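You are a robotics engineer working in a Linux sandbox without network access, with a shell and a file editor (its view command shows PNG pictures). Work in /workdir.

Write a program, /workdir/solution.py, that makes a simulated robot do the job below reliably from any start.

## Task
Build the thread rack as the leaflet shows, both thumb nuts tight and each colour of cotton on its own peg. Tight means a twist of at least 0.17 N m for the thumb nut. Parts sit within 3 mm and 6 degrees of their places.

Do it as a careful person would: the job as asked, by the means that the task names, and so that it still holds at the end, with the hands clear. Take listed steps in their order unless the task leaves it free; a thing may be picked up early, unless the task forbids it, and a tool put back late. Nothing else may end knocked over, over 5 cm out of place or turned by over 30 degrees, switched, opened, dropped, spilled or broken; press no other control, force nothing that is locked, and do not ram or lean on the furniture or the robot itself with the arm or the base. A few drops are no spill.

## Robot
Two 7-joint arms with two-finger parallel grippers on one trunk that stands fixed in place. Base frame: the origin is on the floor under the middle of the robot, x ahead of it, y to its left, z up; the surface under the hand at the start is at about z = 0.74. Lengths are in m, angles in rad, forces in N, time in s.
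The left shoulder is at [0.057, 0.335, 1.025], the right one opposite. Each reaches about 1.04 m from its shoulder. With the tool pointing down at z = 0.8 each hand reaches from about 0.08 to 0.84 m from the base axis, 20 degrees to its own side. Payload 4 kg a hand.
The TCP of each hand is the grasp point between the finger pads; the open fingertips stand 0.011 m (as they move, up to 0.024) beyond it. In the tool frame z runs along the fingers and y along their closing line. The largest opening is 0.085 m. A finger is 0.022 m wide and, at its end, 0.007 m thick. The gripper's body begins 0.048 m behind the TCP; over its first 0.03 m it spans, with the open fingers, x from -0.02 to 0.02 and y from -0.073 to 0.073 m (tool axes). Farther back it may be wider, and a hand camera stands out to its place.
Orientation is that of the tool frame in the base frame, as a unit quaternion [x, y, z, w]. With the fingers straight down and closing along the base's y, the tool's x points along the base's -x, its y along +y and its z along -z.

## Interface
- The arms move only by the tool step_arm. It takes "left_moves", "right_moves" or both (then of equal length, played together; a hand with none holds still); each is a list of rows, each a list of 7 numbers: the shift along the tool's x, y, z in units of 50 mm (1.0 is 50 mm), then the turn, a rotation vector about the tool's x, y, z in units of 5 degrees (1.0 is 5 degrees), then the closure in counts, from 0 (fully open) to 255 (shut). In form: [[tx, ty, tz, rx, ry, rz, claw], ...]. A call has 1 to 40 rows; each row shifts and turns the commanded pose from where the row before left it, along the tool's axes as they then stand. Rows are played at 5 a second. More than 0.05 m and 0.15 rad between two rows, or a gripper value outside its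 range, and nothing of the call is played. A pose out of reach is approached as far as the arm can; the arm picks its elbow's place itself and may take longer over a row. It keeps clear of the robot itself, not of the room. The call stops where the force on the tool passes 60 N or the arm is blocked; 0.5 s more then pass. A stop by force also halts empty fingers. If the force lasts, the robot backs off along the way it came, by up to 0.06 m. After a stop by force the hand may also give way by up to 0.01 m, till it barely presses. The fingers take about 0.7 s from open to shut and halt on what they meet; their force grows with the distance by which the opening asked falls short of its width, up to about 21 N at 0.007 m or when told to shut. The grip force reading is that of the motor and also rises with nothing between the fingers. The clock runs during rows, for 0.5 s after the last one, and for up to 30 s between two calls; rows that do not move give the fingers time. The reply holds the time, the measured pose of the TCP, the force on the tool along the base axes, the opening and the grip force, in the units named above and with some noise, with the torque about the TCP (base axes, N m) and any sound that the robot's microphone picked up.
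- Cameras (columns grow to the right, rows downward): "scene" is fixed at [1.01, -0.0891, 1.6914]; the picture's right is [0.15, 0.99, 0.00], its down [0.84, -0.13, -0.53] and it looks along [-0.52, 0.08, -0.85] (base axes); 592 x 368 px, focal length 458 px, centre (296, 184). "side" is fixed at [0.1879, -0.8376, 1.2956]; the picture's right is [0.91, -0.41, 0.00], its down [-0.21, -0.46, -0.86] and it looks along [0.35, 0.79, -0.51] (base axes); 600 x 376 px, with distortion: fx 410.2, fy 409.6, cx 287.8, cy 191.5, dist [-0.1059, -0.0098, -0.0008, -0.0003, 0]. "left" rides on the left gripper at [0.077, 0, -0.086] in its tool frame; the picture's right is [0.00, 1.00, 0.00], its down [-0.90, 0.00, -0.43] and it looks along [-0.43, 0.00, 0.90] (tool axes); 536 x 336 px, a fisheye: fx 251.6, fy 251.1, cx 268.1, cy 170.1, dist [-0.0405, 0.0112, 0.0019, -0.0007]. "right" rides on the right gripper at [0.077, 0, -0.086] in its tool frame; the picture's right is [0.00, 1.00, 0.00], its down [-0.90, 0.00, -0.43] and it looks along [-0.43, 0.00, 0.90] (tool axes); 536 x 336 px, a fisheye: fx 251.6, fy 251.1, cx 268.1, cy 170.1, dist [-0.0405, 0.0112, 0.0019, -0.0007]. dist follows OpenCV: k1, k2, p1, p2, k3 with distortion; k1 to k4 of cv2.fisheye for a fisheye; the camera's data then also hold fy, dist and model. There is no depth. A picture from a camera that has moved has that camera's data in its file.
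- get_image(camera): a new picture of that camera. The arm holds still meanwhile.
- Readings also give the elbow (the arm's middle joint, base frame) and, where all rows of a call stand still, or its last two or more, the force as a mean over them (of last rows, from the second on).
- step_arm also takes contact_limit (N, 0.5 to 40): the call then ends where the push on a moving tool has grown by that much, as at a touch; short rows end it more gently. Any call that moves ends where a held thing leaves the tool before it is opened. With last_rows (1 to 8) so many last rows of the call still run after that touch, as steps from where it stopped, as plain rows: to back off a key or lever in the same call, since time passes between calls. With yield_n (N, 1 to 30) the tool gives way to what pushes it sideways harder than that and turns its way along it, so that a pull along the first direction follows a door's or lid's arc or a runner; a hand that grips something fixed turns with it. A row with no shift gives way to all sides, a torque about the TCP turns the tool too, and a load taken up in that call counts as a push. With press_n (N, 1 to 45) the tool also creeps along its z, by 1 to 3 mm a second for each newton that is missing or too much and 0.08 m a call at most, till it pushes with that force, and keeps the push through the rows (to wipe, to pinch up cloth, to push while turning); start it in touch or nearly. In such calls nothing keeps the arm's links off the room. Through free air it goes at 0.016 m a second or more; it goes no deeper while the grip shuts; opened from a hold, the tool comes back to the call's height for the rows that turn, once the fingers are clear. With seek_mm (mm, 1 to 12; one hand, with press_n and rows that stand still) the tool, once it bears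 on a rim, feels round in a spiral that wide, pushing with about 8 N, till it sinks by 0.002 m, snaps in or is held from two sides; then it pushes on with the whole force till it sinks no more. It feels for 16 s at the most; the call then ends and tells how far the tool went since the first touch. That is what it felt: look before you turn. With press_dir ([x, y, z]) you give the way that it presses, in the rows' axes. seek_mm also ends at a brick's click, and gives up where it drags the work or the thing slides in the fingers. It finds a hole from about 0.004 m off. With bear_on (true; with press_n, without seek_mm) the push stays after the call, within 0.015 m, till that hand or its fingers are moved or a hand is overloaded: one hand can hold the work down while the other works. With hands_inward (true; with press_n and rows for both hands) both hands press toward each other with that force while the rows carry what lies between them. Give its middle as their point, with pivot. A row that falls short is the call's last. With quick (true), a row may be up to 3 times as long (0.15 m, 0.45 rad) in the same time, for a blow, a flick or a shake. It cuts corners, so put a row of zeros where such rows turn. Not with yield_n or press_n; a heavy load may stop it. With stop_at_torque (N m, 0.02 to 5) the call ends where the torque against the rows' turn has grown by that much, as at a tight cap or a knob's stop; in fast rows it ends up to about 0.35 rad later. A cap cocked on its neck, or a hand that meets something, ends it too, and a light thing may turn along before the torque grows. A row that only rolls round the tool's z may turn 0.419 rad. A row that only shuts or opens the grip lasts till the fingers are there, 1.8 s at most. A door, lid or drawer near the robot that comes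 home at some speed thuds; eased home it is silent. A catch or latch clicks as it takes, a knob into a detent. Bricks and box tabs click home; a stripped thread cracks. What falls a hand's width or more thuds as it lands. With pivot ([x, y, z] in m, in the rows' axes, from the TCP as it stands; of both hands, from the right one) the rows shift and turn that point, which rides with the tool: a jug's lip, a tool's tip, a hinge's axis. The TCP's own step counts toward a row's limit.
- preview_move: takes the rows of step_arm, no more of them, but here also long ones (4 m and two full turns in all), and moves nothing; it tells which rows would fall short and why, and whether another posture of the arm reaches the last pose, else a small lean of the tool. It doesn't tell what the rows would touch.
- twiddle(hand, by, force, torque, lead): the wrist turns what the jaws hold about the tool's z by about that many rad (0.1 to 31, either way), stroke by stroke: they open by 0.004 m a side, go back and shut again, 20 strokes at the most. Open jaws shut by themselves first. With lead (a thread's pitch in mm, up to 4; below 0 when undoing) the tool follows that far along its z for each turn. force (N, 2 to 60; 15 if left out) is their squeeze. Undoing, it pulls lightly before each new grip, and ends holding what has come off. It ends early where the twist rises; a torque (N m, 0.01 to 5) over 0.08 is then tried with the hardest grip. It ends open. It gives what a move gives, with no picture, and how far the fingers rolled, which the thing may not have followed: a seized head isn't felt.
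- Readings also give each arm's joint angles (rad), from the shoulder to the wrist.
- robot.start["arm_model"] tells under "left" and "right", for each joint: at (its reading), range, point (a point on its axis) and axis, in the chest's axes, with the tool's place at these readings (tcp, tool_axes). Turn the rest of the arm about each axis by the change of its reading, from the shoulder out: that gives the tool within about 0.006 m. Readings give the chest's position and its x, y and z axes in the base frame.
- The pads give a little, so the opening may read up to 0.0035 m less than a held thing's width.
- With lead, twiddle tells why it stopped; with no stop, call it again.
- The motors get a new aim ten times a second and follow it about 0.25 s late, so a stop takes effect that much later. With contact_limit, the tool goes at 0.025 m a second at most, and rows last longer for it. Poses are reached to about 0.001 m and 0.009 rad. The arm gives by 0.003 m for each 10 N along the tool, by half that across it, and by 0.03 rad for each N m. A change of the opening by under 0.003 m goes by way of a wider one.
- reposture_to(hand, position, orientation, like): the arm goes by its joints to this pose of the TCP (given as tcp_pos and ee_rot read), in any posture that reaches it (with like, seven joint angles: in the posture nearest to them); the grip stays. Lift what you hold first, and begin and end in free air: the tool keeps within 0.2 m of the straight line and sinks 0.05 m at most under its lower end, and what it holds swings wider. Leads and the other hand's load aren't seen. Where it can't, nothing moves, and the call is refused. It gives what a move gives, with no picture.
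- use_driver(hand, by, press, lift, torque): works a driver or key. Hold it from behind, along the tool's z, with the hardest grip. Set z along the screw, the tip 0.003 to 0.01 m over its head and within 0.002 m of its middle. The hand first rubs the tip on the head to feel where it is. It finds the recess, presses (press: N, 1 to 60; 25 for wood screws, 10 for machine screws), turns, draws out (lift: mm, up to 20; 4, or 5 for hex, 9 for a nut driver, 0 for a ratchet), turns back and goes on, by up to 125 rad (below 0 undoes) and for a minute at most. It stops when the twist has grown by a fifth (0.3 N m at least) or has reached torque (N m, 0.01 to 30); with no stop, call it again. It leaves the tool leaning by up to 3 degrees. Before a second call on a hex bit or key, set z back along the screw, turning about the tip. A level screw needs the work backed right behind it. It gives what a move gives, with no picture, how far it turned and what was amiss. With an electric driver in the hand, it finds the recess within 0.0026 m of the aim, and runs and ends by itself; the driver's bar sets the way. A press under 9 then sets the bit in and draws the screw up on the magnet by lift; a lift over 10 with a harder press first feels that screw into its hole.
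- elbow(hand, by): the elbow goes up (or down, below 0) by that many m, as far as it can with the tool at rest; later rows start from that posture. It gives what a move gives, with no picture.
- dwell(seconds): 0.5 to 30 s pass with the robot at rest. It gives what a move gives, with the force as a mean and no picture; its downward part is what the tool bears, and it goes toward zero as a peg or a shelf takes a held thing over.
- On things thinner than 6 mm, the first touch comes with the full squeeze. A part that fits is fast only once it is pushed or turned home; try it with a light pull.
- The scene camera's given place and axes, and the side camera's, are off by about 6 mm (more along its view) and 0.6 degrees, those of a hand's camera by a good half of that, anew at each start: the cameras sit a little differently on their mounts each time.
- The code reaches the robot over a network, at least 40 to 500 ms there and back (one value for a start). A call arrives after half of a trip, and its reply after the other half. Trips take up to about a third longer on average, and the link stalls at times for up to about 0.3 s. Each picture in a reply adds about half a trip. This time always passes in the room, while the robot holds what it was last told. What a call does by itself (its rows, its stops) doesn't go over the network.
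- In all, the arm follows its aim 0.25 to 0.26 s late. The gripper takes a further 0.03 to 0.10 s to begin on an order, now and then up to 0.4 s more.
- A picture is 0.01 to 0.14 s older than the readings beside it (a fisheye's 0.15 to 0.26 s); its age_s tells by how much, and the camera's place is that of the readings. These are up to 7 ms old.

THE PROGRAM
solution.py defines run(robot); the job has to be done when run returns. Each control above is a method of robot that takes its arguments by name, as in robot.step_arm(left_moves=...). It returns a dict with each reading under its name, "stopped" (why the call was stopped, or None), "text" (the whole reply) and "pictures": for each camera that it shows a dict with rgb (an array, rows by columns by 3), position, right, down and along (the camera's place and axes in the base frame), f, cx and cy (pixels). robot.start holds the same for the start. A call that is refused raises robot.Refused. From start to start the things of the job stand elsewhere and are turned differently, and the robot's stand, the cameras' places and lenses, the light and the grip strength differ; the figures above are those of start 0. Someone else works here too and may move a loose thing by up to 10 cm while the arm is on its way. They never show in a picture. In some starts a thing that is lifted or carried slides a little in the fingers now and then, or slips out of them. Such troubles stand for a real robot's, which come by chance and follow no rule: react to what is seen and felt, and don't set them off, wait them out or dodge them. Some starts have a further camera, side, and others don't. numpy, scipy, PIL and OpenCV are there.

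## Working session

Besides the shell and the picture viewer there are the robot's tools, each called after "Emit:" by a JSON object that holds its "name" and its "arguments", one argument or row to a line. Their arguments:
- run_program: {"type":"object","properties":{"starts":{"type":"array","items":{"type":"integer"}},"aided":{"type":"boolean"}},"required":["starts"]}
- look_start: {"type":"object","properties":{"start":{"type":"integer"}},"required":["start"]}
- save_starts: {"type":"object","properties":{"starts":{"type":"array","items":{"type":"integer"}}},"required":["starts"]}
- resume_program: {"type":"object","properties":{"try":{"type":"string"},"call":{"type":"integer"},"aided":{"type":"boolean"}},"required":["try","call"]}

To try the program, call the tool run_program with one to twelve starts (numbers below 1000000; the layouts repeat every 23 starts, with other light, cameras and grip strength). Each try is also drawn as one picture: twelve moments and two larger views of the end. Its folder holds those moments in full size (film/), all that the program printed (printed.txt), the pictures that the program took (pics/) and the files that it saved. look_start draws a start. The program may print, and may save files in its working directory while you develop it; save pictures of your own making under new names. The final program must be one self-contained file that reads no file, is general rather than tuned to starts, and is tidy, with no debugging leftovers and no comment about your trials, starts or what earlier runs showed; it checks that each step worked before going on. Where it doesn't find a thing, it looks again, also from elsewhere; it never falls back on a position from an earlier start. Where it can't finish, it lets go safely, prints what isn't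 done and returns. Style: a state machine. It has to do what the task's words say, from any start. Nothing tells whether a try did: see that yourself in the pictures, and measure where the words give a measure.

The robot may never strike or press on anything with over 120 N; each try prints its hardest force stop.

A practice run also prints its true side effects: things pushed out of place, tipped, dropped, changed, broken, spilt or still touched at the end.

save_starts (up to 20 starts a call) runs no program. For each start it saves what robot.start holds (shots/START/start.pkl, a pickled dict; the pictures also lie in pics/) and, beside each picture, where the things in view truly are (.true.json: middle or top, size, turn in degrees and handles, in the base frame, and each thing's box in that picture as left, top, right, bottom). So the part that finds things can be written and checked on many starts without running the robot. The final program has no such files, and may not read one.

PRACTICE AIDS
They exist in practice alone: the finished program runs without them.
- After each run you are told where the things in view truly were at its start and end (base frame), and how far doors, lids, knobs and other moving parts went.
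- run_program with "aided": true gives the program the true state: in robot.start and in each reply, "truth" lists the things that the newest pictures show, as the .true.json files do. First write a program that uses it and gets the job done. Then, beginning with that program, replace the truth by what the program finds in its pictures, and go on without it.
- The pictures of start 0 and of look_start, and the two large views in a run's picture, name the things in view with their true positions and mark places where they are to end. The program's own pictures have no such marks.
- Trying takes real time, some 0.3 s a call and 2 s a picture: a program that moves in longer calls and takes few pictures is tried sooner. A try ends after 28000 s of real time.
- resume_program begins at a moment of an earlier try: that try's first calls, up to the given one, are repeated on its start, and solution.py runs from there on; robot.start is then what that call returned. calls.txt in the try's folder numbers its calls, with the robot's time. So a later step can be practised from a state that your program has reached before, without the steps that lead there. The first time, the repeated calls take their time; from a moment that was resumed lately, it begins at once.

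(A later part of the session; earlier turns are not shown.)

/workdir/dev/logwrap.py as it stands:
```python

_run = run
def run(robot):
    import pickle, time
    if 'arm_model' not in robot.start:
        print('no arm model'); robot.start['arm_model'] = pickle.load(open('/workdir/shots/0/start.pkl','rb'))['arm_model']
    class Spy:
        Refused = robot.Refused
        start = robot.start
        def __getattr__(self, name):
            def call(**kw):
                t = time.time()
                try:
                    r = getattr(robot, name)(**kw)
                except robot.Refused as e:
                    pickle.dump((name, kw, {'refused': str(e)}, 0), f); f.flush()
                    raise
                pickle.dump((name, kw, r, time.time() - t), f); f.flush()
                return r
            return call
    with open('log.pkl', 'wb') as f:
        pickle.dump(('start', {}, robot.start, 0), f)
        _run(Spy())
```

```bash
cd /workdir && ls -la . src dev
```

```text
.:
total 116
drwxr-xr-x  9 agent agent  4096 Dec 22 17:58 .
drwxr-xr-x 22 root  root   4096 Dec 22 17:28 ..
-rw-r--r--  1 agent agent   605 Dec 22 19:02 build.py
drwxr-xr-x  3 agent agent  4096 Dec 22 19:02 dev
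-rw-r--r--  1 agent agent   509 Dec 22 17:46 mont.py
drwxr-xr-x  2 agent agent  4096 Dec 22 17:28 pics
drwxr-xr-x 23 agent agent  4096 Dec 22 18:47 runs
drwxr-xr-x 25 agent agent  4096 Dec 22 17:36 shots
-rw-r--r--  1 agent agent 55859 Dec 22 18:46 solution.py
drwxr-xr-x  2 agent agent  4096 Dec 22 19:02 src
drwxr-xr-x  3 agent agent  4096 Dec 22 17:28 start0
-rw-r--r--  1 agent agent   337 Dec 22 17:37 truth.py
-rw-r--r--  1 agent agent   242 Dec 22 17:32 up.py
drwxr-xr-x  2 agent agent  4096 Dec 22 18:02 v

dev:
total 17352
drwxr-xr-x 3 agent agent     4096 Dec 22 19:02 .
drwxr-xr-x 9 agent agent     4096 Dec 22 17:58 ..
-rw-r--r-- 1 agent agent     1956 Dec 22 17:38 base0.py
drwxr-xr-x 2 agent agent     4096 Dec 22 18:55 cache
-rw-r--r-- 1 agent agent     2931 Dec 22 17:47 calib_test.py
-rw-r--r-- 1 agent agent      863 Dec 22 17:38 cam.py
-rw-r--r-- 1 agent agent      356 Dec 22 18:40 common_t.py
-rw-r--r-- 1 agent agent     1510 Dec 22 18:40 fake.py
-rw-r--r-- 1 agent agent      622 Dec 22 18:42 logs.py
-rw-r--r-- 1 agent agent      844 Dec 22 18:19 logwrap.py
-rw-r--r-- 1 agent agent     2101 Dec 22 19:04 o1.txt
-rw-r--r-- 1 agent agent     1718 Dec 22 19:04 o2.txt
-rw-r--r-- 1 agent agent      559 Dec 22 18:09 q1.py
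-rw-r--r-- 1 agent agent      639 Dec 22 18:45 q10.py
-rw-r--r-- 1 agent agent      891 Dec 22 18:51 q11.py
-rw-r--r-- 1 agent agent     1094 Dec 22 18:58 q12.py
-rw-r--r-- 1 agent agent      694 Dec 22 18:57 q13.py
-rw-r--r-- 1 agent agent      492 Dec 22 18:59 q14.py
-rw-r--r-- 1 agent agent      496 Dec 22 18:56 q15.py
-rw-r--r-- 1 agent agent     1345 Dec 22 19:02 q16.py
-rw-r--r-- 1 agent agent     1002 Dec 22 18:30 q2.py
-rw-r--r-- 1 agent agent     2532 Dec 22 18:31 q3.py
-rw-r--r-- 1 agent agent     1399 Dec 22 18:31 q4.py
-rw-r--r-- 1 agent agent      878 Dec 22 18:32 q5.py
-rw-r--r-- 1 agent agent      742 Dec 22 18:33 q6.py
-rw-r--r-- 1 agent agent      975 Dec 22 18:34 q7.py
-rw-r--r-- 1 agent agent      443 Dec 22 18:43 q8.py
-rw-r--r-- 1 agent agent     1106 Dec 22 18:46 q9.py
-rw-r--r-- 1 agent agent     1827 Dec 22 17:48 rect.py
-rw-r--r-- 1 agent agent 17535669 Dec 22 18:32 s0.pkl
-rw-r--r-- 1 agent agent    77449 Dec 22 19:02 sol.py
-rw-r--r-- 1 agent agent     1628 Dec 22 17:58 t1.py
-rw-r--r-- 1 agent agent     2237 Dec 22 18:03 t2.py
-rw-r--r-- 1 agent agent     2090 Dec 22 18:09 t3.py
-rw-r--r-- 1 agent agent     1761 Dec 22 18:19 t4.py
-rw-r--r-- 1 agent agent      547 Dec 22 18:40 t5.py
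-rw-r--r-- 1 agent agent     1561 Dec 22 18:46 t6.py
-rw-r--r-- 1 agent agent     5242 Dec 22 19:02 vt.py

src:
total 104
drwxr-xr-x 2 agent agent  4096 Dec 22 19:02 .
drwxr-xr-x 9 agent agent  4096 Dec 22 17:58 ..
-rw-r--r-- 1 agent agent  3048 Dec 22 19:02 00_head.py
-rw-r--r-- 1 agent agent  6687 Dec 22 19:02 10_solids.py
-rw-r--r-- 1 agent agent  8434 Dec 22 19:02 20_parts.py
-rw-r--r-- 1 agent agent 10438 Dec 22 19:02 30_vision.py
-rw-r--r-- 1 agent agent  6049 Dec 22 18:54 32_search.py
-rw-r--r-- 1 agent agent  3869 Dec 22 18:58 33_colours.py
-rw-r--r-- 1 agent agent  7021 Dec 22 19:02 34_finding.py
-rw-r--r-- 1 agent agent  9565 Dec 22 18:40 40_arm.py
-rw-r--r-- 1 agent agent  8844 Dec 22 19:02 50_motion.py
-rw-r--r-- 1 agent agent 10941 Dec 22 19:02 60_grasps.py
-rw-r--r-- 1 agent agent  2553 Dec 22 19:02 65_steps.py
```

```bash
cd /workdir && cat build.py src/00_head.py src/10_solids.py src/20_parts.py
```

```text
import sys,glob,re
# build.py [test file] [--log] : concatenates src into solution.py
args=[a for a in sys.argv[1:] if not a.startswith('--')]
src=''.join(open(f).read() for f in sorted(glob.glob('/workdir/src/*.py')))
if '--log' not in sys.argv: src=''.join(l for l in src.splitlines(True) if not l.rstrip().endswith('# DBG'))
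open('/workdir/dev/sol.py','w').write(src)
for a in args: src+='\n'+open(a).read()
if '--log' in sys.argv: src+=open('/workdir/dev/logwrap.py').read()
if '--nosol' not in sys.argv: open('/workdir/solution.py','w').write(src.rstrip('\n')+'\n')
compile(src,'solution.py','exec')
"""Builds the thread rack of the leaflet with two arms.

The hand cameras are calibrated on the holes of the kit, every part is found by fitting its
model to the edges in the pictures, and every grasp is chosen for reach and clearance.
A state machine (class Job) takes the leaflet's steps in order and checks each one.
"""
import functools
import itertools
import re
from dataclasses import dataclass, field

import cv2
import numpy as np
from scipy import ndimage
from scipy.linalg import block_diag
from scipy.optimize import least_squares, linear_sum_assignment
from scipy.spatial import Delaunay
from scipy.spatial.transform import Rotation

cv2.setNumThreads(1)

MM = 0.001
X, Y, Z = np.eye(3)


class Trouble(Exception):
    """A step did not work out; the state machine decides how to go on."""


# ---------------------------------------------------------------- geometry

def unit(v):
    v = np.asarray(v, float)
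    return v / np.maximum(np.linalg.norm(v, axis=-1, keepdims=True), 1e-12)


def frame(origin=(0, 0, 0), axes=None):
    pose = np.eye(4)
    pose[:3, 3] = origin
    if axes is not None:
        pose[:3, :3] = axes
    return pose


def turn(vector):
    return frame(axes=cv2.Rodrigues(np.asarray(vector, float))[0])


def frame_zx(origin, z, x):
    """The pose with this z axis whose x axis is nearest to x."""
    z = unit(z)
    y = unit(np.cross(z, x))
    return frame(origin, np.column_stack([np.cross(y, z), y, z]))


def level_frame(origin, yaw):
    return frame(origin) @ turn(yaw * Z)


def inverse(pose):
    return frame(-pose[:3, :3].T @ pose[:3, 3], pose[:3, :3].T)


def apply(pose, points):
    return np.asarray(points) @ pose[:3, :3].T + pose[:3, 3]


def shifted(pose, by):
    return frame(pose[:3, 3] + by, pose[:3, :3])


def rotation_vector(pose):
    return Rotation.from_matrix(pose[:3, :3]).as_rotvec()


def gap(a, b):
    """Distance and angle between two poses."""
    cosine = (np.trace(a[:3, :3].T @ b[:3, :3]) - 1) / 2
    return np.linalg.norm(a[:3, 3] - b[:3, 3]), np.arccos(np.clip(cosine, -1, 1))


def between(a, b, share):
    pose = a @ turn(share * rotation_vector(inverse(a) @ b))
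    pose[:3, 3] = a[:3, 3] + share * (b[:3, 3] - a[:3, 3])
    return pose


def heading(angle):
    return np.array([np.cos(angle), np.sin(angle), 0.0])


def yaw_of(pose):
    return np.arctan2(pose[1, 0], pose[0, 0])


def tilt_of(pose):
    return np.arccos(np.clip(pose[2, 2], -1, 1))


def wrapped(angle):
    return (angle + np.pi) % (2 * np.pi) - np.pi


def across(direction):
    """Some unit vector at right angles to the direction."""
    return unit(np.cross(direction, X if abs(direction[0]) < 0.8 else Y))


def orientations(tilts, bearings, rolls):
    """Orientations whose z leans from straight down by the tilts."""
    return np.array([turn(tilt * heading(2 * np.pi * bearing / bearings)) @ turn(np.pi * Y)
                     @ turn(2 * np.pi * roll / rolls * Z)
                     for tilt in tilts for bearing in range(bearings if tilt else 1) for roll in range(rolls)])

# ---------------------------------------------------------------- solids

@dataclass
class Solid:
    """A box, or a cylinder along its own z."""
    pose: np.ndarray
    half: np.ndarray
    round: bool = False

    def moved(self, pose):
        return Solid(pose @ self.pose, self.half, self.round)

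    def corners(self):
        if self.round:
            ring = [heading(angle) for angle in np.arange(12) * np.pi / 6]
            return apply(self.pose, [(point + end * Z) * self.half for point in ring for end in (-1, 1)])
        return apply(self.pose, np.array(list(itertools.product((-1, 1), repeat=3))) * self.half)

    def balls(self):
        """Balls (x, y, z, radius) that fill it, and its corners as balls of no size."""
        radius = self.half.min()
        spans = [np.linspace(radius - half, half - radius, 1 + int(np.ceil(1.2 * (half - radius) / radius - 0.05)))
                 for half in self.half]
        centres = apply(self.pose, list(itertools.product(*spans)))
        corners = self.corners()[:0 if self.round and radius < 4 * MM else None]
        return np.vstack([np.c_[centres, np.full(len(centres), radius)], np.c_[corners, np.zeros(len(corners))]])


def box(xs, ys, zs):
    """A box from its ranges in millimetres."""
    ranges = np.sort(np.array([xs, ys, zs], float), axis=1) * MM
    return Solid(frame(ranges.mean(axis=1)), (ranges[:, 1] - ranges[:, 0]) / 2)


def rod(x, y, zs, diameter):
    """An upright cylinder, in millimetres."""
    radius = diameter / 2
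    solid = box((x - radius, x + radius), (y - radius, y + radius), zs)
    return Solid(solid.pose, solid.half, True)


def strut(start, end, width, thickness):
    """A link between two points (y, z), in millimetres."""
    start, end = np.r_[0, start] * MM, np.r_[0, end] * MM
    half = np.array([width * MM, thickness * MM, np.linalg.norm(end - start) + thickness * MM]) / 2
    return Solid(frame_zx((start + end) / 2, end - start, X), half)


class Solids:
    """Many solids, for questions of distance and of sight."""

    def __init__(self, solids):
        self.axes = np.array([solid.pose[:3, :3] for solid in solids]).reshape(-1, 3, 3)
        self.centres = np.array([solid.pose[:3, 3] for solid in solids]).reshape(-1, 3)
        self.half = np.array([solid.half for solid in solids]).reshape(-1, 3)
        self.round = np.array([solid.round for solid in solids], bool)
        self.extent = np.einsum("nij,nj->ni", np.abs(self.axes), self.half)

    def distance(self, balls, within=0.04):
        """The gap between each ball (x, y, z, radius) and the nearest solid, up to a limit."""
        result = np.full(len(balls), within)
        low, high = balls[:, :3] - balls[:, 3:] - within, balls[:, :3] + balls[:, 3:] + within
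        near = np.all((self.centres + self.extent > low.min(0)) & (self.centres - self.extent < high.max(0)), axis=1)
        order = np.argsort(low[:, 2])
        low, high = low[order].T.copy(), high[order].T.copy()
        for index in np.flatnonzero(near):
            least, most = self.centres[index] - self.extent[index], self.centres[index] + self.extent[index]
            end = np.searchsorted(low[2], most[2])
            close = order[:end][(low[0, :end] < most[0]) & (high[0, :end] > least[0])
                                & (low[1, :end] < most[1]) & (high[1, :end] > least[1])]
            if not len(close):
                continue
            local = (balls[close, :3] - self.centres[index]) @ self.axes[index]
            beyond = np.abs(local) - self.half[index]
            if self.round[index]:
                beyond = np.c_[np.hypot(local[:, 0], local[:, 1]) - self.half[index, 0], beyond[:, 2]]
            signed = np.linalg.norm(np.maximum(beyond, 0), axis=1) + np.minimum(beyond.max(axis=1), 0)
            result[close] = np.minimum(result[close], signed - balls[close, 3])
        return result

    def hide(self, eye, points, grow=-0.15 * MM):
        """Which points cannot be seen from the eye."""
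        rays, towards = unit(points - eye), self.centres - eye
        ranges = np.linalg.norm(points - eye, axis=1)
        along = rays @ towards.T
        size = np.linalg.norm(self.half, axis=1) + 2 * max(grow, 0)
        ray, solid = np.nonzero((np.sum(towards ** 2, axis=1) - along ** 2 < size ** 2)
                                & (along - size < ranges[:, None]))
        start = np.einsum("ni,nij->nj", -towards, self.axes)[solid]
        step = np.einsum("ni,nij->nj", rays[ray], self.axes[solid]) + 1e-12
        half = self.half[solid] + grow
        first, second = (-half - start) / step, (half - start) / step
        enter, leave = np.minimum(first, second).max(axis=1), np.maximum(first, second).min(axis=1)
        flat = np.sum(step[:, :2] ** 2, axis=1)
        middle = -np.sum(start[:, :2] * step[:, :2], axis=1) / flat
        chord = middle ** 2 - (np.sum(start[:, :2] ** 2, axis=1) - half[:, 0] ** 2) / flat
        chord = np.where(self.round[solid], np.sign(chord) * np.sqrt(np.abs(chord)), np.inf)
        enter, leave = np.maximum(enter, middle - chord), np.minimum(leave, middle + chord)
        hidden = np.zeros(len(points), bool)
        hidden[ray[(enter < leave) & (leave > 0) & (enter < ranges[ray])]] = True
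        return hidden


def as_balls(points):
    return np.c_[points, np.zeros(len(points))]


# ---------------------------------------------------------------- the hand

def fingertip(opening):
    """How far the fingertips stand beyond the tool's point."""
    return np.sqrt(0.05715 ** 2 - (opening / 2 - 0.0049) ** 2) - 0.0324


def finger_solids(opening):
    half, tip = opening / 2 / MM, fingertip(opening) / MM
    knuckle = (58 + 0.1 * half, -64 - 0.55 * half)
    finger = [box((-11, 11), (half, half + 7.5), (tip - 38, tip)),
              box((-14, 14), (half, half + 14), (tip - 50, tip - 36)),
              strut((half + 8, tip - 47), (half + 24, tip - 51), 28, 14),
              strut((half + 24, tip - 51), knuckle, 24, 14),
              strut((half + 8, tip - 47), (13, -78), 39, 14)]
    return finger + [solid.moved(turn(np.pi * Z)) for solid in finger]


PALM = [box((-16, 16), (-40, 40), (-100, -58))]
HOUSING = [rod(0, 0, (-300, -95), 78), box((-56, -30), (-20, 20), (-120, -84)),
           box((65, 100), (-15, 15), (-114, -82)), box((35, 80), (-45, 45), (-170, -128))]


@functools.lru_cache(maxsize=None)
def hand_balls(millimetres):
    """Balls for the hand at this opening, with more to spare the farther they are from the fingertips."""
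    balls = np.vstack([solid.balls() for solid in finger_solids(millimetres * MM) + PALM + HOUSING])
    balls[:, 3] += np.clip(-0.06 * balls[:, 2], 0, 5 * MM)
    return balls


# ---------------------------------------------------------------- the kit

class Shape:
    """A kind of thing: its solids, the edges that it shows and the ways in which it can lie."""

    def __init__(self, name, solids, holes=(), spacing=6, turns=1, two_ended=False):
        self.name, self.solids, self.turns = name, solids, turns
        self.body = Solids(solids)
        self.corners = np.vstack([solid.corners() for solid in solids])
        self.middle = (self.corners.min(axis=0) + self.corners.max(axis=0)) / 2
        self.size = np.linalg.norm(self.corners - self.middle, axis=1).max()
        self.symmetries = [turn(2 * np.pi * index / turns * Z) for index in range(turns)]
        if two_ended:
            flip = frame(self.middle) @ turn(np.pi * X) @ frame(-self.middle)
            self.symmetries += [flip @ symmetry for symmetry in self.symmetries]
        self.symmetries = np.array(self.symmetries)
        edges, flanks = [], []
        for solid in solids:
            if solid.round:
                edges += [self.rim(solid.pose[:3, 3] + end * solid.half * Z, solid.half[0]) for end in (-1, 1)]
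                flanks += [[*(solid.pose[:3, 3] + height * Z), solid.half[0], side] for side in (-1, 1)
                           for height in self.spread(solid.half[2], min(spacing, 4) * MM)]
            else:
                edges += self.box_edges(solid, spacing * MM)
        edges = np.vstack(edges)
        holes = [self.rim(np.array(hole[:3]) * MM, hole[3] / 2 * MM) for hole in holes]
        self.edges = np.vstack([edges[self.is_crease(edges)], *holes])
        self.flanks = np.array(flanks).reshape(-1, 5)

    def balls(self):
        return np.vstack([solid.balls() for solid in self.solids])

    def core(self):
        """Points spread through the inside."""
        low, high = self.corners.min(axis=0), self.corners.max(axis=0)
        points = np.array(list(itertools.product(*[middle + self.spread(half, max(half / 6, 4 * MM))
                                                   for middle, half in zip(self.middle, (high - low) / 2)])))
        return np.vstack([points[self.body.distance(as_balls(points)) < 0], self.body.centres])

    @staticmethod
    def spread(half, spacing):
        count = max(1, int(round(2 * half / spacing)))
        return (np.arange(count) + 0.5) / count * 2 * half - half

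    @staticmethod
    def rim(centre, radius):
        """Rows of point, direction and outward normal round a level circle."""
        count = 12 if radius < 5 * MM else 24
        outward = np.array([heading(angle) for angle in (np.arange(count) + 0.5) * 2 * np.pi / count])
        return np.c_[centre + radius * outward, np.cross(Z, outward), outward]

    def box_edges(self, solid, spacing):
        edges = []
        for along, first, second in ((X, Y, Z), (Y, Z, X), (Z, X, Y)):
            if along @ solid.half < 1.5 * MM:
                continue
            for one, other in itertools.product((-1, 1), repeat=2):
                corner = solid.pose[:3, 3] + (one * first + other * second) * solid.half
                edges.append([[*(corner + at * along), *along, *first]
                              for at in self.spread(along @ solid.half, spacing)])
        return edges

    def is_crease(self, edges):
        """True edges have one or three of the four quarters round them filled."""
        points, normal = edges[:, :3], edges[:, 6:]
        other = np.cross(edges[:, 3:6], normal)
        filled = sum(self.body.distance(as_balls(points + 0.1 * MM * (a * normal + b * other))) < 0
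                     for a, b in itertools.product((-1, 1), repeat=2))
        return filled % 2 == 1

    def outline(self, eye):
        """Points and directions of the edges and outlines that show from the eye, in own axes."""
        axis, radius, side = self.flanks[:, :3], self.flanks[:, 3:4], self.flanks[:, 4:]
        towards = (eye - axis) * [1, 1, 0]
        share = radius / np.maximum(np.linalg.norm(towards, axis=1, keepdims=True), 1e-9)
        sideways = side * np.sqrt(np.maximum(1 - share ** 2, 0)) * np.cross(Z, unit(towards))
        flanks = (axis + radius * (share * unit(towards) + sideways))[share[:, 0] < 0.5]
        points = np.vstack([self.edges[:, :3], flanks])
        directions = np.vstack([self.edges[:, 3:6], np.tile(Z, (len(flanks), 1))])
        shown = ~self.body.hide(eye, points)
        return points[shown], directions[shown]

    def resting(self, pose, level):
        """The pose moved up or down until the lowest point is at this level."""
        return shifted(pose, (level - apply(pose, self.corners)[:, 2].min()) * Z)


@dataclass(eq=False)
class Thing:
    shape: Shape
    pose: np.ndarray
    score: float = 0.0
    seen: int = 0
    colour: str = ""
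    placed: bool = False

    @property
    def centre(self):
        return apply(self.pose, self.shape.middle)

    @property
    def solids(self):
        return [solid.moved(self.pose) for solid in self.shape.solids]

    def __str__(self):
        return f"{self.colour} {self.shape.name}".strip()


TABLE, BOARD_HEIGHT = 0.74, 16 * MM
STEPS = ((-66, 30), (-14, 58), (38, 86))
KIT_SLOTS = (67.5, 124.5)
PEGS = (-66, -22, 22, 66)
SLOT_X, SLOT_FLOOR, SLOT_TOP = 100, 12, 22
STUD_Y, POST_TOP, STUD_TOP = 78, 160, 181
RAIL_TOP, PEG_TOP, DOWEL, BAR_TOP = 12, 34, 16, 10

BASE = Shape("base", [
    box((-120, 120), (-100, 100), (0, SLOT_FLOOR)), box((-94.5, 94.5), (-100, 100), (SLOT_FLOOR, SLOT_TOP)),
    *[box((s * 105.5, s * 120), (-100, 100), (SLOT_FLOOR, SLOT_TOP)) for s in (-1, 1)],
    *[box((s * 94.5, s * 105.5), (t * 90.5, t * 100), (SLOT_FLOOR, SLOT_TOP)) for s in (-1, 1) for t in (-1, 1)],
    box((-85, 85), (-60, 90), (SLOT_TOP, 26)), box((-35, 35), (-98, -84), (SLOT_TOP, 22.6))], spacing=9)
BOARD = Shape("board", [box((-150, 150), (-120, 120), (0, 16))], spacing=10, turns=2)
SLOTTED = Shape("slotted board", [
    box((-150, 150), (-120, 120), (0, 6)), *[box((-150, 150), (t * 90.5, t * 120), (6, 16)) for t in (-1, 1)],
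    *[box(span, (-90.5, 90.5), (6, 16)) for span in ((-150, 62), (73, 119), (130, 150))]], spacing=10)
PINS = Shape("board's pins", [rod(x, y, (16, 26), 5.6) for x in (6, 64, 122) for y in (-87, -29, 29, 87)])
SIDE = Shape("side", [
    *[box((-5, 5), span, (0, top)) for span, (_, top) in zip(((-90, -40), (-40, 12), (12, 66)), STEPS)],
    box((-5, 5), (66, 90), (0, POST_TOP)),
    *[rod(0, y, (top, top + DOWEL), 5.6) for y, top in STEPS], rod(0, STUD_Y, (POST_TOP, STUD_TOP), 5.7)])
RAIL = Shape("rail", [box((-110, 110), (-17, 17), (0, RAIL_TOP)), *[rod(x, 0, (RAIL_TOP, PEG_TOP), 5.6) for x in PEGS]],
             holes=[(x, 0, z, 7) for x in (-SLOT_X, SLOT_X) for z in (0, RAIL_TOP)], spacing=7, turns=2)
BAR = Shape("tie bar", [box((-114, 114), (-11, 11), (0, BAR_TOP))],
            holes=[(x, 0, z, 7) for x in (-SLOT_X, SLOT_X) for z in (0, BAR_TOP)], turns=2, two_ended=True)
REEL = Shape("reel", [rod(0, 0, (0, 3), 26), rod(0, 0, (3, 37), 25.2), rod(0, 0, (37, 40), 26)],
             holes=[(0, 0, z, 6.8) for z in (0, 40)], turns=24, two_ended=True)
NUT = Shape("thumb nut", [rod(0, 0, (0, 5), 16), rod(0, 0, (5, 16), 26)], holes=[(0, 0, 0, 5.8)], turns=24)
LEAFLET = Shape("leaflet", [box((-210, 210), (0, 297), (-1, 0))], spacing=12)


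def lying(shape, ways, heights):
    """Poses from turns about x and y (degrees) and heights of the lowest point (millimetres)."""
    return [shape.resting(turn(np.radians(pitch) * Y) @ turn(np.radians(roll) * X), TABLE + height * MM)
            for roll, pitch in ways for height in heights]


UPRIGHT, ON_EDGE, UPSIDE_DOWN = [(0, 0)], [(90, 0)], [(180, 0)]
LEVELS = (0, 16, 26)
RESTS = {
    BASE: lying(BASE, UPRIGHT, [0]),
    BOARD: lying(BOARD, UPRIGHT, [0]),
    LEAFLET: lying(LEAFLET, [(60, 0)], [4]),
    SIDE: lying(SIDE, UPRIGHT, (6, 12, *LEVELS)) + lying(SIDE, [(0, 90), (0, -90)], (*LEVELS, 8)),
    RAIL: lying(RAIL, UPRIGHT, (16, 0)) + lying(RAIL, [(0, 6), (27, 0), (14, 0), (12, 5), (-12, 5), (42, 0)], [0])
    + lying(RAIL, UPRIGHT, [26]) + lying(RAIL, [(90, 0), (135, 0)], LEVELS),
    BAR: lying(BAR, UPRIGHT, (16, 0, 26)) + lying(BAR, [(0, 7), (30, 0), (0, 3), (90, 0)], (0, 16)),
    REEL: lying(REEL, UPRIGHT + ON_EDGE, LEVELS) + lying(REEL, [(55, 0), (72, 0), (30, 0)], (0, 16)),
    NUT: lying(NUT, UPRIGHT + UPSIDE_DOWN, LEVELS) + lying(NUT, [(135, 0), (45, 0), (90, 0)], (0, 16)),
}
```

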